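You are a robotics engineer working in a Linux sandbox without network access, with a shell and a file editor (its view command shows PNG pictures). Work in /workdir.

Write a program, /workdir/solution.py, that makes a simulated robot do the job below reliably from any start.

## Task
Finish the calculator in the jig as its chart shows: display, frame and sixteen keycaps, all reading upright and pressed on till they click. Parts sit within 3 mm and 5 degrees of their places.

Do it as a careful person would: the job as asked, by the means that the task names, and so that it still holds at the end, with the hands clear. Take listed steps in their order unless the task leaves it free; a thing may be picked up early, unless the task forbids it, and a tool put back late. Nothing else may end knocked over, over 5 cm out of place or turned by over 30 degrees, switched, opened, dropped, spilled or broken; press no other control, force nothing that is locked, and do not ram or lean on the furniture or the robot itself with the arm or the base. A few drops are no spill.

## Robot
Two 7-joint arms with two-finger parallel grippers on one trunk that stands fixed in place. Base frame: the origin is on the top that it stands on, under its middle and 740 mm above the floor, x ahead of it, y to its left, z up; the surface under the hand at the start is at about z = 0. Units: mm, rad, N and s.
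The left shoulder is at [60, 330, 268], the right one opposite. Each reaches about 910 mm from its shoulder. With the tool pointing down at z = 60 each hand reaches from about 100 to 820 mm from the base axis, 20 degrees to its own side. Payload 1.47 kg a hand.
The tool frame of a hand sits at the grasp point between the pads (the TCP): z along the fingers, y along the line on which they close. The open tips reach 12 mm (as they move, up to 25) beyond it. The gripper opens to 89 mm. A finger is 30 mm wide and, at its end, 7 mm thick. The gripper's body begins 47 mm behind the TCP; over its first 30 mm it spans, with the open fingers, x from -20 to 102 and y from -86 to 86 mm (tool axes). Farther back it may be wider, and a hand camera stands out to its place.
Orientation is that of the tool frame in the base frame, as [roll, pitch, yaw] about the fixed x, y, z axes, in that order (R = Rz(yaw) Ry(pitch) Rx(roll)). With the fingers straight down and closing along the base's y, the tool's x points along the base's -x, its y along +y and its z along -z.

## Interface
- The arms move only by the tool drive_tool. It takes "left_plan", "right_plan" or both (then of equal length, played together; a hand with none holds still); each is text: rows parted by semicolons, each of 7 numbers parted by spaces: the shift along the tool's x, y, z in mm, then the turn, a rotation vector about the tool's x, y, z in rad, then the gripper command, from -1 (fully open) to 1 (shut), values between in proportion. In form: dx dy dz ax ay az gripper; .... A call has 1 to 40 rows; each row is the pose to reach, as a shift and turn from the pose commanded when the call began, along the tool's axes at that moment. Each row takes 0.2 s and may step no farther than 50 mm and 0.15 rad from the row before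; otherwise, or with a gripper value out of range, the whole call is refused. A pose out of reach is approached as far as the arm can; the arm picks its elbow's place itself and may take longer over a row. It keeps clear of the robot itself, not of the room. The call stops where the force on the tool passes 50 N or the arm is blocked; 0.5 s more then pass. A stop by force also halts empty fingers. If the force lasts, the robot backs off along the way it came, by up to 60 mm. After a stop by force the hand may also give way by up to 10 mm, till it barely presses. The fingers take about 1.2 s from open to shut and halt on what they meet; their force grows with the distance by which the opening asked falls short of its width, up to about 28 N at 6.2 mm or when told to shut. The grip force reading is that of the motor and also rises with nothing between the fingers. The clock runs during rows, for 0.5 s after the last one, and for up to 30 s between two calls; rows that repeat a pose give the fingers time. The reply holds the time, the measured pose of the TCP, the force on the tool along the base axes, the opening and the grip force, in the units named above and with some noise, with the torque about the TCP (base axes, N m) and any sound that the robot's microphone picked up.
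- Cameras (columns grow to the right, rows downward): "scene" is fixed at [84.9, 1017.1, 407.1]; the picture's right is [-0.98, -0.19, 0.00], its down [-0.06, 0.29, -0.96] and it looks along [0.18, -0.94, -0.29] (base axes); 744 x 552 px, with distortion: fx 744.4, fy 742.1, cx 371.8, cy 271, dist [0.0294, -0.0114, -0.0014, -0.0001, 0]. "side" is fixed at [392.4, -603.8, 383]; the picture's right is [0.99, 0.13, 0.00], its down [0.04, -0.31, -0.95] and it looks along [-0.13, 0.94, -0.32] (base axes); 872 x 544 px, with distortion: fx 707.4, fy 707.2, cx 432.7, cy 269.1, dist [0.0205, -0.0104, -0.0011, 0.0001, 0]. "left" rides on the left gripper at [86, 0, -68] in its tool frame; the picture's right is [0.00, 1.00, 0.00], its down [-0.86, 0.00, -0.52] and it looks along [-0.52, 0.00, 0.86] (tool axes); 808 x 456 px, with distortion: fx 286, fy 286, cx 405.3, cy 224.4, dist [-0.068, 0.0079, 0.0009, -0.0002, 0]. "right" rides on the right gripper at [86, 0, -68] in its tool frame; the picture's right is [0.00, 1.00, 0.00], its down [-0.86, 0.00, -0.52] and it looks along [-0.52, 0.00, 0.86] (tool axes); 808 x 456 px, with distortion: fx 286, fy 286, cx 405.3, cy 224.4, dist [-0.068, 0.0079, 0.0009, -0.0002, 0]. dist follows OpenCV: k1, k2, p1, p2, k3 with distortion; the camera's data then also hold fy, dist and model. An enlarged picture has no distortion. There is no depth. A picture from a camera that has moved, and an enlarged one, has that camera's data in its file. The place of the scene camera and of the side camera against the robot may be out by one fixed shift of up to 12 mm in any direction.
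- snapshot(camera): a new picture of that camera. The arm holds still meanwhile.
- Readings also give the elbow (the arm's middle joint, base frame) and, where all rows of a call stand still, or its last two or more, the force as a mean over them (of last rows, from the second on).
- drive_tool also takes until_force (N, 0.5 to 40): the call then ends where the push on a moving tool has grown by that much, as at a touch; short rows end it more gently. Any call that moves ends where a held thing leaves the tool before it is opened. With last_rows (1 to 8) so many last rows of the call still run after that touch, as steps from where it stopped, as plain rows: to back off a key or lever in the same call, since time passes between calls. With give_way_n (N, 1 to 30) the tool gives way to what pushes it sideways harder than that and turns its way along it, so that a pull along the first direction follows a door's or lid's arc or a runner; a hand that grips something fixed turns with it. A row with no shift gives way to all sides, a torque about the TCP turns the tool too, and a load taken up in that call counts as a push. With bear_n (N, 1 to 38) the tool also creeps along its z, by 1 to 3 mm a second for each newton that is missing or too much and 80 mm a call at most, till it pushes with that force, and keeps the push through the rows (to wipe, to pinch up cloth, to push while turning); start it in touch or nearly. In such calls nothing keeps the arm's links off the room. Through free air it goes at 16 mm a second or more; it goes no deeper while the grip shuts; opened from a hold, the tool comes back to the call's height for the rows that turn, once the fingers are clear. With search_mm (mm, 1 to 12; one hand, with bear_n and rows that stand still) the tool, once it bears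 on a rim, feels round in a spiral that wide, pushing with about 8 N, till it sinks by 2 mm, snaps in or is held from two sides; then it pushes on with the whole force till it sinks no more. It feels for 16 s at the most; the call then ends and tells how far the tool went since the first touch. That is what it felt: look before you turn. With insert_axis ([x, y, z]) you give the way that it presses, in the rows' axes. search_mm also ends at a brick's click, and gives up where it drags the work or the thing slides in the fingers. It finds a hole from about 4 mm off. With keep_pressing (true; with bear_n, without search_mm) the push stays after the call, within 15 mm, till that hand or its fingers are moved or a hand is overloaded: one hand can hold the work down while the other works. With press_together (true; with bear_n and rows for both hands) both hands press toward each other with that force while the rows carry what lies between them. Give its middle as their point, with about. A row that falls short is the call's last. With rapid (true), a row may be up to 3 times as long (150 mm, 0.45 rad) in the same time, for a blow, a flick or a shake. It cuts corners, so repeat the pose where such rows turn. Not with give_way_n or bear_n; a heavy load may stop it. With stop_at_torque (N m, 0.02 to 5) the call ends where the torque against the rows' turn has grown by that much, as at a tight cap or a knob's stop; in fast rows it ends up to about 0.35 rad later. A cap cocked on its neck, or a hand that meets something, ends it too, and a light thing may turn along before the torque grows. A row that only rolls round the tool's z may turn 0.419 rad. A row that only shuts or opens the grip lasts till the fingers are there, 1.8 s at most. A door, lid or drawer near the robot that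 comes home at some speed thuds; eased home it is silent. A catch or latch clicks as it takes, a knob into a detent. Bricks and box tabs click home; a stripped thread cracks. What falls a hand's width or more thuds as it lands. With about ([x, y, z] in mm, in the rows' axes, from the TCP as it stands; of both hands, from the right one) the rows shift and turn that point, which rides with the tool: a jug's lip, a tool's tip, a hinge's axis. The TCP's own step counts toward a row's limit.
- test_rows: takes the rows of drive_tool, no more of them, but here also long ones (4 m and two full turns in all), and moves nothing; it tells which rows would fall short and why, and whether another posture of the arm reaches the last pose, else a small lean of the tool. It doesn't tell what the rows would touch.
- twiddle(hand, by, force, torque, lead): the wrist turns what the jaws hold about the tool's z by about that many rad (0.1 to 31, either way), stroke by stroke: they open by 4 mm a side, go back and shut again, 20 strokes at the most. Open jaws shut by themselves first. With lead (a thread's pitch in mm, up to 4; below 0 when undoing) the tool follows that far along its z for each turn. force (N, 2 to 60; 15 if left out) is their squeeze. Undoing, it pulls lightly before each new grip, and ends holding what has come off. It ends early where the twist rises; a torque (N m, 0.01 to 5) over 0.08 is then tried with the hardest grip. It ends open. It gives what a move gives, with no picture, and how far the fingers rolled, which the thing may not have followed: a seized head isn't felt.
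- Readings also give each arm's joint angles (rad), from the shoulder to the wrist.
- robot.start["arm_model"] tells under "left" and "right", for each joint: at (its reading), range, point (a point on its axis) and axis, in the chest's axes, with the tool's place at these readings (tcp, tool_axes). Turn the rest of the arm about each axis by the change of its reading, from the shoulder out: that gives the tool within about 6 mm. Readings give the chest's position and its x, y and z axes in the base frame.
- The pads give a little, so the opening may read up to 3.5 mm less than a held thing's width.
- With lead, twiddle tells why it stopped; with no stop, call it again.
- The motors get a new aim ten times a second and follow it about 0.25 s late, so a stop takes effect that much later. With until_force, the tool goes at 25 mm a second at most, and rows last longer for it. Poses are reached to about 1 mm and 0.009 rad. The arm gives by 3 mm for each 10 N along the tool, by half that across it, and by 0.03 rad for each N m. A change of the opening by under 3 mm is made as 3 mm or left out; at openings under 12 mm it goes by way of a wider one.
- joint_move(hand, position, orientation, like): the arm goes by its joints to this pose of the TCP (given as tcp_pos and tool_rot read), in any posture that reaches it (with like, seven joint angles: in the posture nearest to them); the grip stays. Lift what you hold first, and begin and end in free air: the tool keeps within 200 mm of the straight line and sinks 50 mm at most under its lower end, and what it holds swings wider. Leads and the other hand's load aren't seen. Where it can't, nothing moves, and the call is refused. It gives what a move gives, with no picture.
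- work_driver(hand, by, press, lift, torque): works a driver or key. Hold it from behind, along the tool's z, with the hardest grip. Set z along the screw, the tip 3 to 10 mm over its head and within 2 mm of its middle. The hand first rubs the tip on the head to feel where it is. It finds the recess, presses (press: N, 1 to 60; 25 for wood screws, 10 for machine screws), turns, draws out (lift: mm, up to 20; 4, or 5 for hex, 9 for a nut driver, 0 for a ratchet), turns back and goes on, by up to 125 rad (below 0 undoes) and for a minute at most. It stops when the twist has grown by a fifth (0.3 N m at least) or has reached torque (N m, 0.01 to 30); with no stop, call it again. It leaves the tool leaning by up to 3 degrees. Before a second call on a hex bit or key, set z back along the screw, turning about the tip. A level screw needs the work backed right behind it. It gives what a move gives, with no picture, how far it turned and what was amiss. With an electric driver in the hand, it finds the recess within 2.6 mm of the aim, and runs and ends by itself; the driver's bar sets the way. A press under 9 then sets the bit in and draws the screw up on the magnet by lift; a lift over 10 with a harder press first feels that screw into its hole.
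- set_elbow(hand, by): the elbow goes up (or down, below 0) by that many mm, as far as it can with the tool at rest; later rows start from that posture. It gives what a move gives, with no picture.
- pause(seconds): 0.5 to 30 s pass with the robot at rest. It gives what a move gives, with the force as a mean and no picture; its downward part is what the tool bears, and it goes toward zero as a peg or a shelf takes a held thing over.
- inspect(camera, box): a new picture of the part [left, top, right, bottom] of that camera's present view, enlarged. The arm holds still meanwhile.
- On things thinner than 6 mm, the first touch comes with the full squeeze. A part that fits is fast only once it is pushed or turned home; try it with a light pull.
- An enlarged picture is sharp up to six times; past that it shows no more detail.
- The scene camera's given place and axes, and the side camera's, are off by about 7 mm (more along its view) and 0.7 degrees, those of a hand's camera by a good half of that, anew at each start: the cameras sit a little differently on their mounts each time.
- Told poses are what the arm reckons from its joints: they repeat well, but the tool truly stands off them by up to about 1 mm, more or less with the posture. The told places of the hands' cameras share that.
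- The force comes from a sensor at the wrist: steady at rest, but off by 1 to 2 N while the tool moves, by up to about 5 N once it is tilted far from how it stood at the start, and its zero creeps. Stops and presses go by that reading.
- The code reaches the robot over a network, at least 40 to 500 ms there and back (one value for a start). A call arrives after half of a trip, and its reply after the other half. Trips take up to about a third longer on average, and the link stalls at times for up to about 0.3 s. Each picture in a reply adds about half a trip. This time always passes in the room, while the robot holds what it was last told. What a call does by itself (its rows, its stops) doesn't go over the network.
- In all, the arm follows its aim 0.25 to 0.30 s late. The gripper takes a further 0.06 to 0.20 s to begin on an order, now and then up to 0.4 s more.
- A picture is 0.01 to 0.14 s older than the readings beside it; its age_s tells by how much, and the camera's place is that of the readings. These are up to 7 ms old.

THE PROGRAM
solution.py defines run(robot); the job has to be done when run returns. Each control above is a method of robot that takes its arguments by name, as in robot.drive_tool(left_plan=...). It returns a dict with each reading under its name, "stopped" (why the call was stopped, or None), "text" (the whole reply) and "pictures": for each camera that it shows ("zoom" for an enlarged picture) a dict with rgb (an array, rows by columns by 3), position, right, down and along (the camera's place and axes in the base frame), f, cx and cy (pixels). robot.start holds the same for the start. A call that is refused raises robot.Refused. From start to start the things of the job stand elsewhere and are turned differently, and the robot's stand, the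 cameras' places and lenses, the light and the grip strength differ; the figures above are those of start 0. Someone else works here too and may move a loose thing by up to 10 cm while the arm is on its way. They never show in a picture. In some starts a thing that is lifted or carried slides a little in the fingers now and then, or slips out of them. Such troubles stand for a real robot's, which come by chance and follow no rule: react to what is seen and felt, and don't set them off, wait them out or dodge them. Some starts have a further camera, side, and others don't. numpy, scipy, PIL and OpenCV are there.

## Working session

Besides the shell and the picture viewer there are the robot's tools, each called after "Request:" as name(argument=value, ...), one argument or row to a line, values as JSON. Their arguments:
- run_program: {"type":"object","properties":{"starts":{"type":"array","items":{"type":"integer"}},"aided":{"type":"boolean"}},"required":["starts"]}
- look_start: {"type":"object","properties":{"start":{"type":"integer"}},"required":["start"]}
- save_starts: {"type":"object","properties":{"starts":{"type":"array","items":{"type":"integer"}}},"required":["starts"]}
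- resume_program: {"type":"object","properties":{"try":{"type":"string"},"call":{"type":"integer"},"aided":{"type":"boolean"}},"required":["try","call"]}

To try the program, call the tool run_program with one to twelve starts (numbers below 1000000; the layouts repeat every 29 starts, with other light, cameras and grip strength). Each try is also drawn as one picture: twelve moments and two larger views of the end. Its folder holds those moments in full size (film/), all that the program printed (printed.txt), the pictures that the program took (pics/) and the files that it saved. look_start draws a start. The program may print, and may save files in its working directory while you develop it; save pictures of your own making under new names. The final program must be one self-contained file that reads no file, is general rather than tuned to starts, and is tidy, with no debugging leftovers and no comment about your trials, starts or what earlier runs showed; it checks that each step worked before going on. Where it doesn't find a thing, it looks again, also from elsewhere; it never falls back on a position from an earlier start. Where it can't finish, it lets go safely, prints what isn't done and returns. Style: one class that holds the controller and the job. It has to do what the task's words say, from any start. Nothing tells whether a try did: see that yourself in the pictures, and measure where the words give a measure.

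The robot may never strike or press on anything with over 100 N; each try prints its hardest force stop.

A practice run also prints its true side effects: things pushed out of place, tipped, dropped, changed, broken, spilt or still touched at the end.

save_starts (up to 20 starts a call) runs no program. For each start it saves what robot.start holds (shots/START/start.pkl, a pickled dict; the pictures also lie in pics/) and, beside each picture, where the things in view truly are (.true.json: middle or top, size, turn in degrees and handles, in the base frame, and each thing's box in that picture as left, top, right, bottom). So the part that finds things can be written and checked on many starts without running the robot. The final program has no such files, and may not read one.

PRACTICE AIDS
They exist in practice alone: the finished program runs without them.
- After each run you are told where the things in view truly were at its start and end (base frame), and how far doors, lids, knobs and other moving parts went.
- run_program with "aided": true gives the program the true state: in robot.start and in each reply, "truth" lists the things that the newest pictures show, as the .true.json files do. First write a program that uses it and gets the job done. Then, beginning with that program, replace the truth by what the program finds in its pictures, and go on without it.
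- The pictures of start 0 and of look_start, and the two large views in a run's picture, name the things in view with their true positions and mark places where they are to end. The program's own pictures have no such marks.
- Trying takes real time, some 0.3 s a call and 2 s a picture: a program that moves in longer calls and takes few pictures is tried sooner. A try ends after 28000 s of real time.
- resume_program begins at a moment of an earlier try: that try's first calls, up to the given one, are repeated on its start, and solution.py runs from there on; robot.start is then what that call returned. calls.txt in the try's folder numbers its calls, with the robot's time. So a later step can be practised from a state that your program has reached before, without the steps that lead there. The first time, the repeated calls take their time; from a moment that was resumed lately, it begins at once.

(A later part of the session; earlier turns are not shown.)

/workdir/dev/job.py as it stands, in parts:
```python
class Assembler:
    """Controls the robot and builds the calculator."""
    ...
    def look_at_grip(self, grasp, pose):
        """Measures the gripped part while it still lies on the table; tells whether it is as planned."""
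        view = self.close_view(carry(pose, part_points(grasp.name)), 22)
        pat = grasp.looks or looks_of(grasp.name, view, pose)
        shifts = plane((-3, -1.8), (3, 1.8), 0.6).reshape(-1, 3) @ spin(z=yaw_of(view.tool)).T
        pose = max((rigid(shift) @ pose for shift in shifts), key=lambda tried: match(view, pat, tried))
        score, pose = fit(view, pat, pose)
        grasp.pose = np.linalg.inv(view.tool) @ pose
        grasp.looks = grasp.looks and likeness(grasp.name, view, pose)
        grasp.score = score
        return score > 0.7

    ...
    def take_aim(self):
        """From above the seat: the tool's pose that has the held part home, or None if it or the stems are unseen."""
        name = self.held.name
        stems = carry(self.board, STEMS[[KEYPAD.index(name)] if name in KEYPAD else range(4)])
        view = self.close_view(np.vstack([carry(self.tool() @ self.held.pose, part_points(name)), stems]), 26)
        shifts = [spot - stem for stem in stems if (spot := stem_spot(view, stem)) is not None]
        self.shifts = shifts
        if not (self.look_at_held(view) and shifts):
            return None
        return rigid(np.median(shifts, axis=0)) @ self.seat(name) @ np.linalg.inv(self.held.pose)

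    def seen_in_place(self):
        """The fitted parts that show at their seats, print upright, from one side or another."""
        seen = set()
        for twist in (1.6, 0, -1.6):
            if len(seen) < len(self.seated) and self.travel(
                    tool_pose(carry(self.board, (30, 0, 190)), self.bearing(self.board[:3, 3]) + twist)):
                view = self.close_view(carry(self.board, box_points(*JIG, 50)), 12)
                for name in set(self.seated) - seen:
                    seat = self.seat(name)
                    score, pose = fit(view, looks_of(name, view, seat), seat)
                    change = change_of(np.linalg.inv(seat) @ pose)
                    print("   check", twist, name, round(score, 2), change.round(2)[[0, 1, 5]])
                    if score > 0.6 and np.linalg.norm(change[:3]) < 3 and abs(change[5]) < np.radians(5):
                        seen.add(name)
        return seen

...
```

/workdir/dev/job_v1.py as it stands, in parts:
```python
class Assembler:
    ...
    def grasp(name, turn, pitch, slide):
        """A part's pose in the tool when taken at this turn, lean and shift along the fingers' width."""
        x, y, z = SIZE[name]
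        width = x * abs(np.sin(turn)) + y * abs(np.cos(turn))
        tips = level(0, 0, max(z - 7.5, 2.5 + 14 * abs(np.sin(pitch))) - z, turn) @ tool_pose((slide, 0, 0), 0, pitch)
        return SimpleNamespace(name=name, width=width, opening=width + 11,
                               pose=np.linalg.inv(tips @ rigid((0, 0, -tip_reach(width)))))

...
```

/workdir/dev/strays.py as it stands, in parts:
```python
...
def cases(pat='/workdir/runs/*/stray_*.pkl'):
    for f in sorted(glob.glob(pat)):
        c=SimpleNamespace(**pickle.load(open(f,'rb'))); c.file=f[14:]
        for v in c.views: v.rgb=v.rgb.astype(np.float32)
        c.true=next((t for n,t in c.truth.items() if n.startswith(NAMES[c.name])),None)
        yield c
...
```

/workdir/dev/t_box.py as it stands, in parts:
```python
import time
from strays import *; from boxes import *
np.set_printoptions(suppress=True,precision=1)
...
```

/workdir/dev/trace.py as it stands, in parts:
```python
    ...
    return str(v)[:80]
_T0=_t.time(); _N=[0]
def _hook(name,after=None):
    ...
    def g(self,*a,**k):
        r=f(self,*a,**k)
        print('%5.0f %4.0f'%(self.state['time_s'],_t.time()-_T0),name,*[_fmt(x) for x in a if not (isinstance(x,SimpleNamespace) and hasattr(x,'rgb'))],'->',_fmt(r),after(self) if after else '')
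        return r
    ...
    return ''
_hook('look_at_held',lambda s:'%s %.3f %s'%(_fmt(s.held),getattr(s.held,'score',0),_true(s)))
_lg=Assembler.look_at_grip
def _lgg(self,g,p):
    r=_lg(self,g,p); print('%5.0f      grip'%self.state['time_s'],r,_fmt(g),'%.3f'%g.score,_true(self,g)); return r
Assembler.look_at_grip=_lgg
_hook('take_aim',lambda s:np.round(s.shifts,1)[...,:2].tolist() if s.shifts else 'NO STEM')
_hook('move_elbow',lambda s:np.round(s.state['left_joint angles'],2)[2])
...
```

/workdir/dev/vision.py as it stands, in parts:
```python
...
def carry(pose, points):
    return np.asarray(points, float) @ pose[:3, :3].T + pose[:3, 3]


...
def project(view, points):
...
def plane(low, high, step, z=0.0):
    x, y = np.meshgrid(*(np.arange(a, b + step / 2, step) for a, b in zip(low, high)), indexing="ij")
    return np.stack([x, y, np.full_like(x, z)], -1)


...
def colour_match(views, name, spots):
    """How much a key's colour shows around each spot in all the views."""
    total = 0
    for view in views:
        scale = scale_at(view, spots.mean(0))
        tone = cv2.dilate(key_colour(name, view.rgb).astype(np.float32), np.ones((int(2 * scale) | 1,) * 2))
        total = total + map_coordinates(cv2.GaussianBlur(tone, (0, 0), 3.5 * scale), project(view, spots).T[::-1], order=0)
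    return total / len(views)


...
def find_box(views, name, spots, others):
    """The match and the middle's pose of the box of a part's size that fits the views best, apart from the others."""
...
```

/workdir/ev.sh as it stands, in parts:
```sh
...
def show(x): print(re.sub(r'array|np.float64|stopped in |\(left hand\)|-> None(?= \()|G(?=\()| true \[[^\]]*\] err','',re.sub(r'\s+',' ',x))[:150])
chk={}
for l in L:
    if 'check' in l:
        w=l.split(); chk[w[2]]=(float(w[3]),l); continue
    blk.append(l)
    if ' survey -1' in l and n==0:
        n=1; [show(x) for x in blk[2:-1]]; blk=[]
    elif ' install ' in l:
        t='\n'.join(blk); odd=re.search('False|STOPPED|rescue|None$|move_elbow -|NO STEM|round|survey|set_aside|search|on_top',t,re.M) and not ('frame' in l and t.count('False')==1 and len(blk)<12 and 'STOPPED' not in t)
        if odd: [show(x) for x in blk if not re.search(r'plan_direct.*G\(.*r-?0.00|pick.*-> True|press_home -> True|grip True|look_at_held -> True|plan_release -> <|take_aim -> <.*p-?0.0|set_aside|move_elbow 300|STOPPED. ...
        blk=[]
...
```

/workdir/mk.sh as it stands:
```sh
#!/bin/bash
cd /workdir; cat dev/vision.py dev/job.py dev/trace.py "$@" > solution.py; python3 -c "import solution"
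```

```bash
cd /workdir && cat dev/strays.py; grep -h -A1 "box display" runs/025_start76/log.txt | head; sed -i 's/; from boxes import \*//' dev/t_box.py; ls runs | tail -60 | tr '\n' ' '
```

```text
import sys,pickle,glob; sys.path.insert(0,'/workdir/dev')
from vision import *
NAMES=dict(zip(KEYPAD,'seven eight nine divide four five six times one two three minus clear zero equals plus'.split()),display='display module',frame='display frame')
def cases(pat='/workdir/runs/*/stray_*.pkl'):
    for f in sorted(glob.glob(pat)):
        c=SimpleNamespace(**pickle.load(open(f,'rb'))); c.file=f[14:]
        for v in c.views: v.rgb=v.rgb.astype(np.float32)
        c.true=next((t for n,t in c.truth.items() if n.startswith(NAMES[c.name])),None)
        yield c
def crop(v,p,half=34,size=170):
    a=project(v,np.array([p,p+v.pose[:3,0]*half],float)); r=np.linalg.norm(a[1]-a[0]); k=size/2/r
    return cv2.warpAffine(v.rgb,np.array([[k,0,size/2-k*a[0,0]],[0,k,size/2-k*a[0,1]]]),(size,size)),lambda q:(project(v,q)-a[0])*k+size/2
if __name__=='__main__':
    rows=[]
    for c in cases():
        if c.true is None: continue
        print(c.file,c.name,c.true['centre'],c.true.get('tilt'),len(c.views))
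        ims=[crop(v,np.array(c.true['centre']))[0] for v in c.views[::3]]; rows+=ims+[np.zeros_like(ims[0])]*(2-len(ims))
    rows+=[np.zeros_like(rows[0])]*(-len(rows)%8)
    cv2.imwrite('/tmp/a.png',np.vstack([np.hstack(rows[i:i+8]) for i in range(0,len(rows),8)])[:,:,::-1].clip(0,255).astype(np.uint8))
           box display 0.79 [414.8 378.9  17.2]
  106  274 all_round display [414. 343.  80.] -> (array([414.8, 378.9,  17.2]), 'tilt 14') true [414.0, 378.0, 17.0] tilt 13
012_start1 012_start2 012_start3 012_start4 012_start5 012_start6 012_start7 012_start8 012_start9 013_start1 014_start0 014_start1 015_start0 015_start2 015_start3 015_start4 016_start2 016_start5 017_start6 017_start7 017_start8 017_start9 018_start0 018_start16 018_start19 018_start4 019_start19 020_start0 021_start10 021_start19 021_start20 021_start27 021_start5 021_start7 022_start7 023_start21 024_start7 025_start59 025_start64 025_start65 025_start66 025_start71 025_start76 025_start80 025_start81 025_start82 025_start83 025_start84 025_start86 026_start60 026_start61 026_start67 026_start69 026_start70 026_start72 026_start73 026_start75 026_start76 026_start79 026_start83 
```

```bash
cd /workdir && cat > dev/t_box2.py <<'E'
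import time,importlib
from strays import *
import vision, vision_v3
np.set_printoptions(suppress=True,precision=1)
for c in cases():
    if c.true is None or c.name!='display': continue
    t=np.array(c.true['centre'])
    if np.linalg.norm(t[:2]-c.spot[:2])>100: continue
    spots=np.vstack([plane(c.spot[:2]-100,c.spot[:2]+100,2.5,z).reshape(-1,3) for z in np.arange(7,48,2.5)])
    loc=carry(np.linalg.inv(c.board),spots); gap=np.maximum(abs(loc[:,:2]-(32,0))-(109,81),0).max(1)
    spots=spots[np.where(gap>12,spots[:,2]<23,(spots[:,2]>26)|(gap>0))]
    out=[]
    for m in (vision_v3,vision):
        s,p=m.find_box(c.views,c.name,spots,np.zeros((0,3))); out+=['%.2f'%s,p[:3,3]-t]
    print(c.file,c.true.get('tilt'),*out)
E
cd dev; time python3 t_box2.py
```

```text
017_start6/stray_1.pkl 30 0.80 [ 0.1 -0.1 -0.7] 0.80 [ 0.1 -0.1 -0.6]
017_start7/stray_1.pkl 14 0.75 [ 0.2 -0.3 -0.6] 0.75 [-0.1 -0.3 -0.1]
017_start8/stray_1.pkl 162 0.54 [86.4 40.7 -3.9] 0.49 [  7.1 106.8  -6.4]
017_start9/stray_1.pkl 0 0.69 [ 0.6 -0.5 -0.3] 0.69 [ 0.7 -0.5 -0.3]
real	0m56.396s
user	0m54.293s
sys	0m2.142s
```

```bash
cd /workdir && python3 - <<'E'
p='dev/job.py'; s=open(p).read()
s=s.replace("        grasp.score = score\n        return score > 0.7","        return score > 0.7")
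s=s.replace("            grasp.score = score\n","")
s=s.replace("        self.shifts = shifts\n","")
s=s.replace('''                    print("   check", twist, name, round(score, 2), change.round(2)[[0, 1, 5]])\n''',"")
open(p,'w').write(s)
p='dev/vision.py'; s=open(p).read()
s=s.replace('''        total = total + map_coordinates(cv2.GaussianBlur(tone, (0, 0), 3.5 * scale), project(view, spots).T[::-1], order=0)
''','''        tone = cv2.GaussianBlur(tone, (0, 0), 3.5 * scale)
        total = total + map_coordinates(tone, project(view, spots).T[::-1], order=0)
''')
open(p,'w').write(s)
p='dev/trace.py'; s=open(p).read()
s=s.replace("_T0=_t.time(); _N=[0]","""_T0=_t.time(); _N=[0]; _SC=[0]; _SH=[]
_fit=fit
def fit(*a,**k):
    r=_fit(*a,**k); _SC.append(r[0]); return r
_ss=stem_spot
def stem_spot(view,point):
    r=_ss(view,point); _SH.append(None if r is None else (r-point)[:2].round(1).tolist()); return r
_sip=Assembler.seen_in_place
def _sipp(s):
    n=len(_SC); r=_sip(s); print('   check 0 all',round(min(_SC[n:]+[1]),2),len(_SC)-n); return r
Assembler.seen_in_place=_sipp""")
s=s.replace("getattr(s.held,'score',0)","_SC[-1]").replace("'%.3f'%g.score","'%.3f'%_SC[-1]")
s=s.replace("lambda s:np.round(s.shifts,1)[...,:2].tolist() if s.shifts else 'NO STEM'","lambda s:_SH[-1] or 'NO STEM'")
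open(p,'w').write(s)
E
grep -n "score\b.*grasp\|grasp.score\|shifts = shifts\|print(" dev/job.py; awk 'length>120{print FILENAME": "FNR": "length}' dev/vision.py dev/job.py; ./mk.sh; sed -i 's/|STOPPED.\*as much as was asked/|comes_free.*True/' ev.sh; grep -c comes_free ev.sh
```

```text
344:                score, pose = fit(view, grasp.looks or looks_of(grasp.name, view, pose), pose, (0, 1, 2, swing))
635:            print("Stopped:", error)
642:            print("Not fitted:", " ".join(undone))
644:            print("Parts not heard to click:", len(self.seated) - self.clicks)
646:            print("The calculator is finished.")
1
```

Request:
run_program(
  starts=[104,105,87,88,91,92,93,97,100,103,107,114],
  aided=true,
)

```text
start 104: the program ran to its end; ended at 861 s after 474 calls; force stops 0; side effects: none; picture: runs/027_start104/film.png
truly, at the start (base frame, mm): display module middle [448.0, 398.0, 6.0], turned -128.0 degrees; display frame middle [426.0, 9.0, 7.0], turned -107.0 degrees; seven keycap middle [178.0, 202.0, 7.0], turned 105.0 degrees; eight keycap middle [90.0, 132.0, 7.0], turned -111.0 degrees; nine keycap middle [261.0, 291.0, 7.0], turned -76.0 degrees; divide keycap middle [174.0, 62.0, 7.0], turned 39.0 degrees; four keycap middle [309.0, 277.0, 7.0], turned 73.0 degrees; five keycap middle [180.0, 260.0, 7.0], turned -97.0 degrees; six keycap middle [494.0, 46.0, 7.0], turned -11.0 degrees; times keycap middle [481.0, 243.0, 7.0], turned 90.0 degrees; one keycap middle [235.0, -58.0, 7.0], turned 134.0 degrees; two keycap middle [105.0, 183.0, 7.0], turned 179.0 degrees; three keycap middle [187.0, 385.0, 7.0], turned 176.0 degrees; minus keycap middle [317.0, 50.0, 7.0], turned 178.0 degrees; clear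 keycap middle [172.0, 325.0, 7.0], turned -15.0 degrees; zero keycap middle [324.0, 315.0, 7.0], turned -174.0 degrees
truly, at the end (base frame, mm): display module middle [408.0, 170.0, 27.0], turned -90.0 degrees; display frame middle [408.0, 170.0, 28.0], turned 90.0 degrees; seven keycap middle [352.0, 212.0, 32.0], turned -90.0 degrees; eight keycap middle [352.0, 184.0, 32.0], turned -90.0 degrees; nine keycap middle [352.0, 156.0, 32.0], turned -90.0 degrees; divide keycap middle [353.0, 128.0, 32.0], turned -90.0 degrees; four keycap middle [323.0, 212.0, 32.0], turned -90.0 degrees; five keycap middle [323.0, 184.0, 32.0], turned -90.0 degrees; six keycap middle [323.0, 156.0, 32.0], turned -90.0 degrees; times keycap middle [324.0, 128.0, 32.0], turned -90.0 degrees; one keycap middle [294.0, 212.0, 32.0], turned -90.0 degrees; two keycap middle [294.0, 184.0, 32.0], turned -90.0 degrees; three keycap middle [294.0, 156.0, 32.0], turned -90.0 degrees; minus keycap middle [295.0, 128.0, 32.0], turned -90.0 degrees; clear keycap middle [265.0, 212.0, 32.0], turned -90.0 degrees; zero keycap middle [265.0, 184.0, 32.0], turned -90.0 degrees

start 105: the program ran to its end; ended at 805 s after 455 calls; force stops 0; side effects: none; picture: runs/027_start105/film.png
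truly, at the start (base frame, mm): display module middle [460.0, 435.0, 6.0], turned -86.0 degrees; display frame middle [357.0, 129.0, 7.0], turned 47.0 degrees; seven keycap middle [342.0, 443.0, 7.0], turned -18.0 degrees; eight keycap middle [506.0, 428.0, 7.0], turned -71.0 degrees; nine keycap middle [332.0, 393.0, 7.0], turned -176.0 degrees; divide keycap middle [214.0, 125.0, 7.0], turned 58.0 degrees; four keycap middle [178.0, 184.0, 7.0], turned 94.0 degrees; five keycap middle [190.0, 372.0, 7.0], turned -77.0 degrees; six keycap middle [389.0, 399.0, 7.0], turned 23.0 degrees; times keycap middle [205.0, 234.0, 7.0], turned 25.0 degrees; one keycap middle [108.0, 124.0, 7.0], turned 175.0 degrees; two keycap middle [247.0, 413.0, 7.0], turned -159.0 degrees; three keycap middle [298.0, 440.0, 7.0], turned 59.0 degrees; minus keycap middle [576.0, 429.0, 7.0], turned 27.0 degrees; clear keycap middle [300.0, 32.0, 7.0], turned 112.0 degrees; zero keycap middle [122.0, 419.0, 7.0], turned 110.0 degrees
truly, at the end (base frame, mm): display module middle [408.0, 270.0, 27.0], turned -90.0 degrees; display frame middle [408.0, 270.0, 28.0], turned -90.0 degrees; seven keycap middle [352.0, 312.0, 32.0], turned -90.0 degrees; eight keycap middle [352.0, 284.0, 32.0], turned -90.0 degrees; nine keycap middle [352.0, 256.0, 32.0], turned -90.0 degrees; divide keycap middle [352.0, 228.0, 32.0], turned -90.0 degrees; four keycap middle [323.0, 312.0, 32.0], turned -90.0 degrees; five keycap middle [323.0, 284.0, 32.0], turned -90.0 degrees; six keycap middle [323.0, 256.0, 32.0], turned -90.0 degrees; times keycap middle [323.0, 228.0, 32.0], turned -90.0 degrees; one keycap middle [294.0, 312.0, 32.0], turned -90.0 degrees; two keycap middle [294.0, 284.0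, 32.0], turned -90.0 degrees; three keycap middle [294.0, 256.0, 32.0], turned -90.0 degrees; minus keycap middle [294.0, 228.0, 32.0], turned -90.0 degrees; clear keycap middle [265.0, 312.0, 32.0], turned -90.0 degrees; zero keycap middle [265.0, 284.0, 32.0], turned -91.0 degrees

start 87: the program ran to its end; ended at 616 s after 401 calls; force stops 0; side effects: none; picture: runs/027_start87/film.png
truly, at the start (base frame, mm): display module middle [477.0, 355.0, 6.0], turned 62.0 degrees; display frame middle [477.0, -14.0, 7.0], turned -87.0 degrees; seven keycap middle [138.0, 227.0, 7.0], turned 8.0 degrees; eight keycap middle [138.0, 79.0, 7.0], turned 131.0 degrees; nine keycap middle [205.0, 371.0, 7.0], turned -93.0 degrees; divide keycap middle [189.0, 203.0, 7.0], turned -43.0 degrees; four keycap middle [136.0, 267.0, 7.0], turned -174.0 degrees; five keycap middle [403.0, 302.0, 7.0], turned -178.0 degrees; six keycap middle [290.0, 355.0, 7.0], turned 154.0 degrees; times keycap middle [505.0, 181.0, 7.0], turned 163.0 degrees; one keycap middle [243.0, 16.0, 7.0], turned -77.0 degrees; two keycap middle [313.0, 285.0, 7.0], turned -30.0 degrees; three keycap middle [187.0, 287.0, 7.0], turned -32.0 degrees; minus keycap middle [337.0, 39.0, 7.0], turned 155.0 degrees; clear keycap middle [301.0, -43.0, 7.0], turned 42.0 degrees; zero keycap middle [334.0, 325.0, 7.0], turned -80.0 degrees
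truly, at the end (base frame, mm): display module middle [408.0, 170.0, 27.0], turned -90.0 degrees; display frame middle [408.0, 170.0, 28.0], turned -90.0 degrees; seven keycap middle [352.0, 212.0, 32.0], turned -90.0 degrees; eight keycap middle [352.0, 184.0, 32.0], turned -89.0 degrees; nine keycap middle [352.0, 156.0, 32.0], turned -90.0 degrees; divide keycap middle [352.0, 128.0, 32.0], turned -90.0 degrees; four keycap middle [323.0, 212.0, 32.0], turned -90.0 degrees; five keycap middle [323.0, 184.0, 32.0], turned -90.0 degrees; six keycap middle [323.0, 156.0, 32.0], turned -90.0 degrees; times keycap middle [323.0, 128.0, 32.0], turned -90.0 degrees; one keycap middle [294.0, 212.0, 32.0], turned -91.0 degrees; two keycap middle [294.0, 184.0, 32.0], turned -91.0 degrees; three keycap middle [294.0, 156.0, 32.0], turned -90.0 degrees; minus keycap middle [294.0, 128.0, 32.0], turned -90.0 degrees; clear keycap middle [265.0, 212.0, 32.0], turned -91.0 degrees; zero keycap middle [265.0, 184.0, 32.0], turned -90.0 degrees

start 88: the program ran to its end; ended at 546 s after 369 calls; force stops 0; side effects: none; picture: runs/027_start88/film.png
truly, at the start (base frame, mm): display module middle [363.0, 607.0, 6.0], turned -99.0 degrees; display frame middle [346.0, 334.0, 7.0], turned 167.0 degrees; seven keycap middle [194.0, 580.0, 7.0], turned -4.0 degrees; eight keycap middle [285.0, 231.0, 7.0], turned -153.0 degrees; nine keycap middle [236.0, 285.0, 7.0], turned 95.0 degrees; divide keycap middle [446.0, 307.0, 7.0], turned 139.0 degrees; four keycap middle [203.0, 475.0, 7.0], turned -73.0 degrees; five keycap middle [287.0, 696.0, 7.0], turned -88.0 degrees; six keycap middle [205.0, 345.0, 7.0], turned -104.0 degrees; times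 keycap middle [400.0, 265.0, 7.0], turned -46.0 degrees; one keycap middle [185.0, 241.0, 7.0], turned -89.0 degrees; two keycap middle [481.0, 362.0, 7.0], turned 103.0 degrees; three keycap middle [89.0, 647.0, 7.0], turned -174.0 degrees; minus keycap middle [438.0, 352.0, 7.0], turned 121.0 degrees; clear keycap middle [308.0, 272.0, 7.0], turned -88.0 degrees; zero keycap middle [469.0, 577.0, 7.0], turned 81.0 degrees
truly, at the end (base frame, mm): display module middle [408.0, 470.0, 27.0], turned -90.0 degrees; display frame middle [408.0, 470.0, 28.0], turned 90.0 degrees; seven keycap middle [352.0, 512.0, 32.0], turned -90.0 degrees; eight keycap middle [352.0, 484.0, 32.0], turned -90.0 degrees; nine keycap middle [352.0, 456.0, 32.0], turned -89.0 degrees; divide keycap middle [352.0, 428.0, 32.0], turned -89.0 degrees; four keycap middle [323.0, 512.0, 32.0], turned -90.0 degrees; five keycap middle [323.0, 484.0, 32.0], turned -90.0 degrees; six keycap middle [323.0, 456.0, 32.0], turned -90.0 degrees; times keycap middle [323.0, 428.0, 32.0], turned -90.0 degrees; one keycap middle [294.0, 512.0, 32.0], turned -90.0 degrees; two keycap middle [294.0, 484.0, 32.0], turned -90.0 degrees; three keycap middle [294.0, 456.0, 32.0], turned -90.0 degrees; minus keycap middle [294.0, 428.0, 32.0], turned -90.0 degrees; clear keycap middle [265.0, 512.0, 32.0], turned -90.0 degrees; zero keycap middle [265.0, 484.0, 32.0], turned -90.0 degrees

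start 91: the program ran to its end; ended at 834 s after 427 calls; force stops 0; side effects: none; picture: runs/027_start91/film.png
truly, at the start (base frame, mm): display module middle [437.0, 221.0, 6.0], turned 97.0 degrees; display frame middle [395.0, -48.0, 7.0], turned -102.0 degrees; seven keycap middle [375.0, 315.0, 7.0], turned -32.0 degrees; eight keycap middle [217.0, -47.0, 7.0], turned -103.0 degrees; nine keycap middle [260.0, -110.0, 7.0], turned 117.0 degrees; divide keycap middle [438.0, 70.0, 7.0], turned 154.0 degrees; four keycap middle [87.0, 12.0, 7.0], turned -152.0 degrees; five keycap middle [306.0, 295.0, 7.0], turned -16.0 degrees; six keycap middle [245.0, 245.0, 7.0], turned -20.0 degrees; times keycap middle [138.0, -71.0, 7.0], turned -177.0 degrees; one keycap middle [239.0, 298.0, 7.0], turned -116.0 degrees; two keycap middle [209.0, 1.0, 7.0], turned -172.0 degrees; three keycap middle [85.0, 177.0, 7.0], turned 7.0 degrees; minus keycap middle [54.0, 135.0, 7.0], turned 94.0 degrees; clear keycap middle [150.0, 2.0, 7.0], turned 70.0 degrees; zero keycap middle [146.0, 191.0, 7.0], turned -165.0 degrees
truly, at the end (base frame, mm): display module middle [358.0, 120.0, 27.0], turned -90.0 degrees; display frame middle [358.0, 120.0, 28.0], turned 90.0 degrees; seven keycap middle [302.0, 162.0, 32.0], turned -90.0 degrees; eight keycap middle [302.0, 134.0, 32.0], turned -89.0 degrees; nine keycap middle [302.0, 106.0, 32.0], turned -90.0 degrees; divide keycap middle [302.0, 78.0, 32.0], turned -89.0 degrees; four keycap middle [273.0, 162.0, 32.0], turned -90.0 degrees; five keycap middle [273.0, 134.0, 32.0], turned -90.0 degrees; six keycap middle [273.0, 106.0, 32.0], turned -89.0 degrees; times keycap middle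 [273.0, 78.0, 32.0], turned -90.0 degrees; one keycap middle [244.0, 162.0, 32.0], turned -90.0 degrees; two keycap middle [244.0, 134.0, 32.0], turned -90.0 degrees; three keycap middle [244.0, 106.0, 32.0], turned -90.0 degrees; minus keycap middle [244.0, 78.0, 32.0], turned -90.0 degrees; clear keycap middle [215.0, 162.0, 32.0], turned -90.0 degrees; zero keycap middle [215.0, 134.0, 32.0], turned -90.0 degrees

start 92: the program ran to its end; ended at 851 s after 488 calls; force stops 0; side effects: none; picture: runs/027_start92/film.png
truly, at the start (base frame, mm): display module middle [482.0, 536.0, 6.0], turned -90.0 degrees; display frame middle [478.0, 182.0, 7.0], turned -88.0 degrees; seven keycap middle [185.0, 469.0, 7.0], turned 59.0 degrees; eight keycap middle [76.0, 237.0, 7.0], turned 129.0 degrees; nine keycap middle [357.0, 237.0, 7.0], turned 149.0 degrees; divide keycap middle [123.0, 402.0, 7.0], turned 56.0 degrees; four keycap middle [303.0, 229.0, 7.0], turned 63.0 degrees; five keycap middle [322.0, 467.0, 7.0], turned 60.0 degrees; six keycap middle [166.0, 528.0, 7.0], turned 111.0 degrees; times keycap middle [491.0, 308.0, 7.0], turned 124.0 degrees; one keycap middle [364.0, 279.0, 7.0], turned 100.0 degrees; two keycap middle [264.0, 594.0, 7.0], turned 46.0 degrees; three keycap middle [180.0, 573.0, 7.0], turned 77.0 degrees; minus keycap middle [399.0, 481.0, 7.0], turned 101.0 degrees; clear keycap middle [368.0, 156.0, 7.0], turned -58.0 degrees; zero keycap middle [405.0, 207.0, 7.0], turned 25.0 degrees
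truly, at the end (base frame, mm): display module middle [408.0, 371.0, 27.0], turned -90.0 degrees; display frame middle [408.0, 371.0, 28.0], turned -90.0 degrees; seven keycap middle [352.0, 413.0, 32.0], turned -90.0 degrees; eight keycap middle [352.0, 385.0, 32.0], turned -90.0 degrees; nine keycap middle [352.0, 357.0, 32.0], turned -90.0 degrees; divide keycap middle [352.0, 329.0, 32.0], turned -90.0 degrees; four keycap middle [323.0, 413.0, 32.0], turned -90.0 degrees; five keycap middle [323.0, 385.0, 32.0], turned -90.0 degrees; six keycap middle [323.0, 357.0, 32.0], turned -90.0 degrees; times keycap middle [323.0, 329.0, 32.0], turned -90.0 degrees; one keycap middle [294.0, 413.0, 32.0], turned -90.0 degrees; two keycap middle [294.0, 385.0, 32.0], turned -90.0 degrees; three keycap middle [294.0, 357.0, 32.0], turned -90.0 degrees; minus keycap middle [294.0, 329.0, 32.0], turned -90.0 degrees; clear keycap middle [265.0, 413.0, 32.0], turned -90.0 degrees; zero keycap middle [265.0, 385.0, 32.0], turned -90.0 degrees

start 93: the program ran to its end; ended at 536 s after 392 calls; force stops 0; side effects: none; picture: runs/027_start93/film.png
truly, at the start (base frame, mm): display module middle [457.0, 528.0, 6.0], turned -36.0 degrees; display frame middle [480.0, 128.0, 7.0], turned -87.0 degrees; seven keycap middle [115.0, 419.0, 7.0], turned 10.0 degrees; eight keycap middle [142.0, 152.0, 7.0], turned 19.0 degrees; nine keycap middle [260.0, 116.0, 7.0], turned 169.0 degrees; divide keycap middle [72.0, 74.0, 7.0], turned -101.0 degrees; four keycap middle [415.0, 142.0, 7.0], turned 46.0 degrees; five keycap middle [440.0, 450.0, 7.0], turned -28.0 degrees; six keycap middle [305.0, 471.0, 7.0], turned -118.0 degrees; times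 keycap middle [230.0, 29.0, 7.0], turned -151.0 degrees; one keycap middle [291.0, 396.0, 7.0], turned -69.0 degrees; two keycap middle [174.0, 230.0, 7.0], turned 92.0 degrees; three keycap middle [356.0, 464.0, 7.0], turned -110.0 degrees; minus keycap middle [185.0, 282.0, 7.0], turned -94.0 degrees; clear keycap middle [114.0, 200.0, 7.0], turned 139.0 degrees; zero keycap middle [375.0, 401.0, 7.0], turned 138.0 degrees
truly, at the end (base frame, mm): display module middle [408.0, 270.0, 27.0], turned -90.0 degrees; display frame middle [408.0, 270.0, 28.0], turned -90.0 degrees; seven keycap middle [352.0, 312.0, 32.0], turned -90.0 degrees; eight keycap middle [352.0, 284.0, 32.0], turned -90.0 degrees; nine keycap middle [352.0, 256.0, 32.0], turned -90.0 degrees; divide keycap middle [352.0, 228.0, 32.0], turned -90.0 degrees; four keycap middle [323.0, 312.0, 32.0], turned -91.0 degrees; five keycap middle [323.0, 284.0, 32.0], turned -90.0 degrees; six keycap middle [323.0, 256.0, 32.0], turned -90.0 degrees; times keycap middle [323.0, 228.0, 32.0], turned -90.0 degrees; one keycap middle [294.0, 312.0, 32.0], turned -90.0 degrees; two keycap middle [294.0, 284.0, 32.0], turned -90.0 degrees; three keycap middle [294.0, 256.0, 32.0], turned -90.0 degrees; minus keycap middle [294.0, 228.0, 32.0], turned -90.0 degrees; clear keycap middle [265.0, 312.0, 32.0], turned -90.0 degrees; zero keycap middle [265.0, 284.0, 32.0], turned -90.0 degrees

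start 97: the program ran to its end; ended at 601 s after 417 calls; force stops 0; side effects: none; picture: runs/027_start97/film.png
truly, at the start (base frame, mm): display module middle [492.0, 228.0, 6.0], turned -105.0 degrees; display frame middle [456.0, 7.0, 7.0], turned -100.0 degrees; seven keycap middle [369.0, 381.0, 7.0], turned -10.0 degrees; eight keycap middle [338.0, 64.0, 7.0], turned -163.0 degrees; nine keycap middle [202.0, 140.0, 7.0], turned 175.0 degrees; divide keycap middle [322.0, -47.0, 7.0], turned 104.0 degrees; four keycap middle [365.0, -52.0, 7.0], turned 86.0 degrees; five keycap middle [188.0, 361.0, 7.0], turned 144.0 degrees; six keycap middle [65.0, 172.0, 7.0], turned 93.0 degrees; times keycap middle [547.0, -77.0, 7.0], turned 15.0 degrees; one keycap middle [279.0, -80.0, 7.0], turned 46.0 degrees; two keycap middle [240.0, 13.0, 7.0], turned 153.0 degrees; three keycap middle [150.0, 103.0, 7.0], turned 109.0 degrees; minus keycap middle [323.0, 306.0, 7.0], turned 123.0 degrees; clear keycap middle [245.0, -28.0, 7.0], turned -160.0 degrees; zero keycap middle [195.0, 294.0, 7.0], turned -4.0 degrees
truly, at the end (base frame, mm): display module middle [408.0, 170.0, 27.0], turned -90.0 degrees; display frame middle [408.0, 170.0, 28.0], turned 90.0 degrees; seven keycap middle [352.0, 212.0, 32.0], turned -90.0 degrees; eight keycap middle [352.0, 184.0, 32.0], turned -90.0 degrees; nine keycap middle [352.0, 156.0, 32.0], turned -90.0 degrees; divide keycap middle [352.0, 128.0, 32.0], turned -90.0 degrees; four keycap middle [323.0, 212.0, 32.0], turned -90.0 degrees; five keycap middle [323.0, 184.0, 32.0], turned -89.0 degrees; six keycap middle [323.0, 156.0, 32.0], turned -90.0 degrees; times keycap middle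 [323.0, 128.0, 32.0], turned -90.0 degrees; one keycap middle [294.0, 212.0, 32.0], turned -90.0 degrees; two keycap middle [294.0, 184.0, 32.0], turned -90.0 degrees; three keycap middle [294.0, 156.0, 32.0], turned -90.0 degrees; minus keycap middle [294.0, 128.0, 32.0], turned -90.0 degrees; clear keycap middle [265.0, 212.0, 32.0], turned -90.0 degrees; zero keycap middle [265.0, 184.0, 32.0], turned -90.0 degrees

start 100: the program ran to its end; ended at 768 s after 466 calls; force stops 0; side effects: none; picture: runs/027_start100/film.png
truly, at the start (base frame, mm): display module middle [429.0, 369.0, 6.0], turned 18.0 degrees; display frame middle [449.0, -89.0, 7.0], turned -110.0 degrees; seven keycap middle [349.0, 349.0, 7.0], turned 11.0 degrees; eight keycap middle [170.0, 183.0, 7.0], turned -72.0 degrees; nine keycap middle [303.0, 253.0, 7.0], turned -4.0 degrees; divide keycap middle [112.0, 93.0, 7.0], turned -61.0 degrees; four keycap middle [339.0, -72.0, 7.0], turned 8.0 degrees; five keycap middle [553.0, 360.0, 7.0], turned -76.0 degrees; six keycap middle [496.0, 11.0, 7.0], turned 119.0 degrees; times keycap middle [137.0, -82.0, 7.0], turned 172.0 degrees; one keycap middle [297.0, 7.0, 7.0], turned 68.0 degrees; two keycap middle [133.0, 245.0, 7.0], turned -117.0 degrees; three keycap middle [348.0, 269.0, 7.0], turned -58.0 degrees; minus keycap middle [494.0, 109.0, 7.0], turned -2.0 degrees; clear keycap middle [281.0, -107.0, 7.0], turned -75.0 degrees; zero keycap middle [442.0, 274.0, 7.0], turned -13.0 degrees
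truly, at the end (base frame, mm): display module middle [408.0, 120.0, 27.0], turned -90.0 degrees; display frame middle [408.0, 120.0, 28.0], turned 90.0 degrees; seven keycap middle [352.0, 162.0, 32.0], turned -90.0 degrees; eight keycap middle [352.0, 134.0, 32.0], turned -89.0 degrees; nine keycap middle [352.0, 106.0, 32.0], turned -90.0 degrees; divide keycap middle [352.0, 78.0, 32.0], turned -89.0 degrees; four keycap middle [323.0, 162.0, 32.0], turned -90.0 degrees; five keycap middle [323.0, 134.0, 32.0], turned -90.0 degrees; six keycap middle [323.0, 106.0, 32.0], turned -90.0 degrees; times keycap middle [323.0, 78.0, 32.0], turned -90.0 degrees; one keycap middle [294.0, 162.0, 32.0], turned -90.0 degrees; two keycap middle [294.0, 134.0, 32.0], turned -90.0 degrees; three keycap middle [294.0, 106.0, 32.0], turned -90.0 degrees; minus keycap middle [294.0, 78.0, 32.0], turned -90.0 degrees; clear keycap middle [265.0, 162.0, 32.0], turned -90.0 degrees; zero keycap middle [265.0, 134.0, 32.0], turned -90.0 degrees

start 103: the program ran to its end; ended at 643 s after 448 calls; force stops 0; side effects: none; picture: runs/027_start103/film.png
truly, at the start (base frame, mm): display module middle [349.0, 473.0, 6.0], turned 10.0 degrees; display frame middle [374.0, 6.0, 7.0], turned -106.0 degrees; seven keycap middle [270.0, 358.0, 7.0], turned -90.0 degrees; eight keycap middle [444.0, 281.0, 7.0], turned -97.0 degrees; nine keycap middle [446.0, 122.0, 7.0], turned 140.0 degrees; divide keycap middle [305.0, 421.0, 7.0], turned 114.0 degrees; four keycap middle [184.0, 96.0, 7.0], turned 114.0 degrees; five keycap middle [168.0, 442.0, 7.0], turned -140.0 degrees; six keycap middle [123.0, 114.0, 7.0], turned -63.0 degrees; times keycap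 middle [242.0, 107.0, 7.0], turned 83.0 degrees; one keycap middle [108.0, 414.0, 7.0], turned -115.0 degrees; two keycap middle [331.0, 341.0, 7.0], turned -109.0 degrees; three keycap middle [389.0, 413.0, 7.0], turned -93.0 degrees; minus keycap middle [88.0, 259.0, 7.0], turned 10.0 degrees; clear keycap middle [67.0, 217.0, 7.0], turned -143.0 degrees; zero keycap middle [164.0, 322.0, 7.0], turned 32.0 degrees
truly, at the end (base frame, mm): display module middle [358.0, 220.0, 27.0], turned -90.0 degrees; display frame middle [358.0, 220.0, 28.0], turned 90.0 degrees; seven keycap middle [302.0, 262.0, 32.0], turned -90.0 degrees; eight keycap middle [302.0, 234.0, 32.0], turned -90.0 degrees; nine keycap middle [302.0, 206.0, 32.0], turned -90.0 degrees; divide keycap middle [302.0, 178.0, 32.0], turned -89.0 degrees; four keycap middle [273.0, 262.0, 32.0], turned -90.0 degrees; five keycap middle [273.0, 234.0, 32.0], turned -90.0 degrees; six keycap middle [273.0, 206.0, 32.0], turned -90.0 degrees; times keycap middle [273.0, 178.0, 32.0], turned -90.0 degrees; one keycap middle [244.0, 262.0, 32.0], turned -90.0 degrees; two keycap middle [244.0, 234.0, 32.0], turned -89.0 degrees; three keycap middle [244.0, 206.0, 32.0], turned -90.0 degrees; minus keycap middle [244.0, 178.0, 32.0], turned -90.0 degrees; clear keycap middle [215.0, 262.0, 32.0], turned -91.0 degrees; zero keycap middle [215.0, 234.0, 32.0], turned -90.0 degrees

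start 107: the program ran to its end; ended at 704 s after 526 calls; force stops 0; side effects: none; picture: runs/027_start107/film.png
truly, at the start (base frame, mm): display module middle [392.0, 278.0, 6.0], turned 112.0 degrees; display frame middle [384.0, -43.0, 7.0], turned -88.0 degrees; seven keycap middle [183.0, 242.0, 7.0], turned 103.0 degrees; eight keycap middle [131.0, 119.0, 7.0], turned 160.0 degrees; nine keycap middle [294.0, -59.0, 7.0], turned -44.0 degrees; divide keycap middle [82.0, 4.0, 7.0], turned -141.0 degrees; four keycap middle [154.0, -18.0, 7.0], turned 58.0 degrees; five keycap middle [66.0, 61.0, 7.0], turned 125.0 degrees; six keycap middle [130.0, 199.0, 7.0], turned 150.0 degrees; times keycap middle [236.0, -36.0, 7.0], turned 27.0 degrees; one keycap middle [332.0, 270.0, 7.0], turned 97.0 degrees; two keycap middle [251.0, 276.0, 7.0], turned -163.0 degrees; three keycap middle [330.0, -10.0, 7.0], turned -165.0 degrees; minus keycap middle [185.0, 335.0, 7.0], turned -163.0 degrees; clear keycap middle [224.0, -109.0, 7.0], turned -129.0 degrees; zero keycap middle [433.0, 121.0, 7.0], turned 122.0 degrees
truly, at the end (base frame, mm): display module middle [359.0, 121.0, 27.0], turned -90.0 degrees; display frame middle [359.0, 121.0, 28.0], turned -90.0 degrees; seven keycap middle [303.0, 163.0, 32.0], turned -90.0 degrees; eight keycap middle [303.0, 135.0, 32.0], turned -89.0 degrees; nine keycap middle [303.0, 107.0, 32.0], turned -90.0 degrees; divide keycap middle [303.0, 79.0, 32.0], turned -90.0 degrees; four keycap middle [274.0, 163.0, 32.0], turned -90.0 degrees; five keycap middle [274.0, 135.0, 32.0], turned -90.0 degrees; six keycap middle [274.0, 107.0, 32.0], turned -90.0 degrees; times keycap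 middle [274.0, 79.0, 32.0], turned -90.0 degrees; one keycap middle [245.0, 163.0, 32.0], turned -90.0 degrees; two keycap middle [245.0, 135.0, 32.0], turned -90.0 degrees; three keycap middle [245.0, 107.0, 32.0], turned -90.0 degrees; minus keycap middle [245.0, 79.0, 32.0], turned -90.0 degrees; clear keycap middle [216.0, 163.0, 32.0], turned -90.0 degrees; zero keycap middle [216.0, 135.0, 32.0], turned -90.0 degrees

start 114: the program ran to its end; ended at 854 s after 491 calls; force stops 0; side effects: none; picture: runs/027_start114/film.png
truly, at the start (base frame, mm): display module middle [362.0, 341.0, 6.0], turned 12.0 degrees; display frame middle [437.0, -53.0, 7.0], turned -93.0 degrees; seven keycap middle [276.0, 325.0, 7.0], turned 42.0 degrees; eight keycap middle [284.0, -119.0, 7.0], turned 27.0 degrees; nine keycap middle [136.0, 90.0, 7.0], turned 70.0 degrees; divide keycap middle [372.0, -34.0, 7.0], turned -8.0 degrees; four keycap middle [412.0, -141.0, 7.0], turned -153.0 degrees; five keycap middle [31.0, 125.0, 7.0], turned 11.0 degrees; six keycap middle [289.0, -9.0, 7.0], turned 107.0 degrees; times keycap middle [188.0, 244.0, 7.0], turned -148.0 degrees; one keycap middle [101.0, 31.0, 7.0], turned -60.0 degrees; two keycap middle [337.0, 8.0, 7.0], turned -36.0 degrees; three keycap middle [316.0, 231.0, 7.0], turned -113.0 degrees; minus keycap middle [69.0, 202.0, 7.0], turned -14.0 degrees; clear keycap middle [206.0, -94.0, 7.0], turned 139.0 degrees; zero keycap middle [393.0, 265.0, 7.0], turned -120.0 degrees
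truly, at the end (base frame, mm): display module middle [358.0, 120.0, 27.0], turned -90.0 degrees; display frame middle [358.0, 120.0, 28.0], turned 90.0 degrees; seven keycap middle [302.0, 162.0, 32.0], turned -90.0 degrees; eight keycap middle [302.0, 134.0, 32.0], turned -89.0 degrees; nine keycap middle [302.0, 106.0, 32.0], turned -89.0 degrees; divide keycap middle [302.0, 78.0, 32.0], turned -89.0 degrees; four keycap middle [273.0, 162.0, 32.0], turned -90.0 degrees; five keycap middle [273.0, 134.0, 32.0], turned -90.0 degrees; six keycap middle [273.0, 106.0, 32.0], turned -89.0 degrees; times keycap middle [273.0, 78.0, 32.0], turned -90.0 degrees; one keycap middle [244.0, 162.0, 32.0], turned -90.0 degrees; two keycap middle [244.0, 134.0, 32.0], turned -90.0 degrees; three keycap middle [244.0, 106.0, 32.0], turned -90.0 degrees; minus keycap middle [244.0, 78.0, 32.0], turned -91.0 degrees; clear keycap middle [215.0, 162.0, 32.0], turned -90.0 degrees; zero keycap middle [215.0, 134.0, 32.0], turned -89.0 degrees
```

```bash
cd /workdir; cat > sm.sh <<'E'
#!/bin/bash
# sm.sh run : one line per start
for d in /workdir/runs/$1_start*; do l=$d/log.txt; echo "${d##*_} | $(tail -1 $l) | picks failed $(grep -c ' pick .*-> False' $l) drops $(grep -c 'STOPPED.*left the tool' $l) press failed $(grep -c 'press_home -> False' $l) on_top $(grep -c press_on_top $l) box $(grep -c ' box ' $l) surveys $(grep -c ' survey ' $l) elbow $(grep -c 'move_elbow 200' $l) | $(grep check $l | awk '{print $4,$5}')"; done
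E
chmod +x sm.sh; ./sm.sh 027
```

```text
start100 | The calculator is finished. | picks failed 0 drops 1 press failed 1 on_top 0 box 2 surveys 1 elbow 0 | 0.88 18
start103 | The calculator is finished. | picks failed 0 drops 0 press failed 0 on_top 0 box 0 surveys 1 elbow 0 | 0.89 18
start104 | The calculator is finished. | picks failed 2 drops 1 press failed 1 on_top 0 box 0 surveys 1 elbow 2 | 0.87 18
start105 | The calculator is finished. | picks failed 1 drops 0 press failed 0 on_top 0 box 0 surveys 1 elbow 0 | 0.85 18
start107 | The calculator is finished. | picks failed 2 drops 0 press failed 0 on_top 0 box 0 surveys 1 elbow 0 | 0.88 18
start114 | The calculator is finished. | picks failed 1 drops 1 press failed 1 on_top 0 box 0 surveys 1 elbow 0 | 0.88 18
start87 | The calculator is finished. | picks failed 0 drops 0 press failed 0 on_top 0 box 0 surveys 1 elbow 0 | 0.56 19
start88 | The calculator is finished. | picks failed 0 drops 0 press failed 0 on_top 0 box 0 surveys 1 elbow 0 | 0.65 18
start91 | The calculator is finished. | picks failed 1 drops 0 press failed 0 on_top 0 box 0 surveys 1 elbow 0 | 0.49 19
start92 | The calculator is finished. | picks failed 1 drops 1 press failed 1 on_top 0 box 0 surveys 1 elbow 0 | 0.77 18
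start93 | The calculator is finished. | picks failed 0 drops 0 press failed 0 on_top 0 box 0 surveys 1 elbow 0 | 0.86 18
start97 | The calculator is finished. | picks failed 0 drops 0 press failed 0 on_top 0 box 0 surveys 1 elbow 0 | 0.88 18
```

```bash
cd /workdir && ./ev.sh 100 104 92 114 | grep -v -E "plan_rescue|plan_direct|bear_down 12|install .* True"
```

```text
== /workdir/runs/027_start100
 140 273 bear_down 28 -0.1  (([408.6, 119. , 50.4]), 2)
 225 STOPPED <[326.3 80.2 80.9] h-1.41 p-0.00> row 10 : the held thing left the tool; the commanded pose is now the measured one
 225 375 press_home -> False
 box / 0.78 [275. 94.1 32.6]
 241 407 all_round / [316. 81. 80.] -> (([275. , 94.1, 32.6]), 'tilt 115') true [275.0, 94.0, 32.0] tilt 115
 276 STOPPED <[235. 0.6 29. ] h-1.82 p0.90> row 5 : the force on the tool changed by as much as was asked; the commanded pose now li
 box / 0.85 [227.6 -26.8 9.7]
 298 474 all_round / [235. 1. 29.] -> (([227.6, -26.8, 9.7]), 'tilt 90') true [228.0, -27.0, 10.0] tilt 90
 334 STOPPED <[236.6 -28.9 27.6] h-1.84 p0.90> row 5 : the force on the tool changed by as much as was asked; the commanded pose now li
 356 533 all_round / [237. -29. 28.] -> (([230.1, -50.7, 6.5]), 'tilt 0') true [230.0, -51.0, 7.0] tilt 0
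 449 STOPPED <[419.1 363.6 30.6] h2.07 p-0.20> row 5 : the force on the tool changed by as much as was asked; the commanded pose now li
 591 STOPPED <[298.2 253.6 32.2] h0.36 p-0.35> row 5 : the force on the tool changed by as much as was asked; the commanded pose now li
worst check    check 0 all 0.88 18
The calculator is finished.
== /workdir/runs/027_start104
 173 267 bear_down 28 -0.2  (([408.9, 169.1, 51.1]), 2)
 227 321 move_elbow -40 -> None 0.44
 229 323 move_elbow -60 -> None 0.44
 232 324 move_elbow 200 -> None 0.44
 235 326 move_elbow -40 -> None 0.44
 238 328 move_elbow -60 -> None 0.44
 240 329 move_elbow 200 -> None 0.44
 244 331 pick (8 w19.0 [ 0. -0. 17.5] r0.00/0.0) True -> False
 263 350 all_round 8 [ 90. 132. 13.] -> (([ 90. , 132. , 6.5]), 'tilt 0') true [90.0, 132.0, 7.0] tilt 0
 655 STOPPED <[314.5 376.9 32.8] h0.18 p-0.35> row 6 : the force on the tool changed by as much as was asked; the commanded pose now li
 703 STOPPED <[288.8 236.4 79.7] h0.99 p-0.00> row 8 : the held thing left the tool; the commanded pose is now the measured one
 703 770 press_home -> False
 720 789 all_round 0 [292. 244. 80.] -> (([305.1, 270.2, 6.5]), 'tilt 0') true [305.0, 270.0, 7.0] tilt 0
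 764 STOPPED <[306.6 321.4 33.3] h1.34 p-0.00> row 5 : the force on the tool changed by as much as was asked; the commanded pose now li
 770 831 pick (0 w19.0 [ 0. 0. 17.5] r0.00/0.0) True -> False
worst check    check 0 all 0.87 18
The calculator is finished.
== /workdir/runs/027_start92
 105 STOPPED <[425.5 482.8 79.7] h1.62 p0.01> row 5 : the held thing left the tool; the commanded pose is now the measured one
 105 229 press_home -> False
 121 260 all_round display [431. 519. 77.] -> (([436. , 532. , 5.5]), 'tilt 0') true [435.0, 532.0, 6.0] tilt 0
 184 321 bear_down 28 0.0  (([408.4, 370.9, 49.3]), 1)
 287 STOPPED <[272.8 139.2 30.7] h-0.06 p-0.50> row 6 : the force on the tool changed by as much as was asked; the commanded pose now li
 374 STOPPED <[235.9 521.8 32.7] h0.83 p-0.35> row 5 : the force on the tool changed by as much as was asked; the commanded pose now li
 454 598 pick (5 w23.3 [10. -0. 17.44] r0.00/15.0) False -> False
 468 617 all_round 5 [322. 467. 13.] -> (([338.5, 521.4, 6.5]), 'tilt 0') true [338.0, 521.0, 7.0] tilt 0
 594 STOPPED <[333.9 219.8 30.6] h-1.75 p-0.00> row 6 : the force on the tool changed by as much as was asked; the commanded pose now li
 818 STOPPED <[220.3 521.5 31.5] h0.87 p-0.35> row 6 : the force on the tool changed by as much as was asked; the commanded pose now li
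worst check    check 0 all 0.77 18
The calculator is finished.
== /workdir/runs/027_start114
 214 STOPPED <[287.9 -66.5 53.1] h-1.83 p0.00> row 8 : the held thing left the tool; the commanded pose is now the measured one
 214 321 press_home -> False
 232 341 all_round 8 [288. -71. 53.] -> (([287.2, -83.2, 6.5]), 'tilt 0') true [288.0, -82.0, 7.0] tilt 0
 421 STOPPED <[304.8 303.7 31. ] h-1.55 p0.65> row 6 : the force on the tool changed by as much as was asked; the commanded pose now li
 497 601 pick (x w19.0 [-1.01 -0. 20. ] r-0.20/0.0) True -> False
 516 621 all_round x [189. 244. 13.] -> (([135.3, 251.3, 6.5]), 'tilt 0') true [135.0, 253.0, 7.0] tilt 0
 562 STOPPED <[313.9 292.9 31.9] h-0.15 p-0.35> row 5 : the force on the tool changed by as much as was asked; the commanded pose now li
worst check    check 0 all 0.88 18
The calculator is finished.
```

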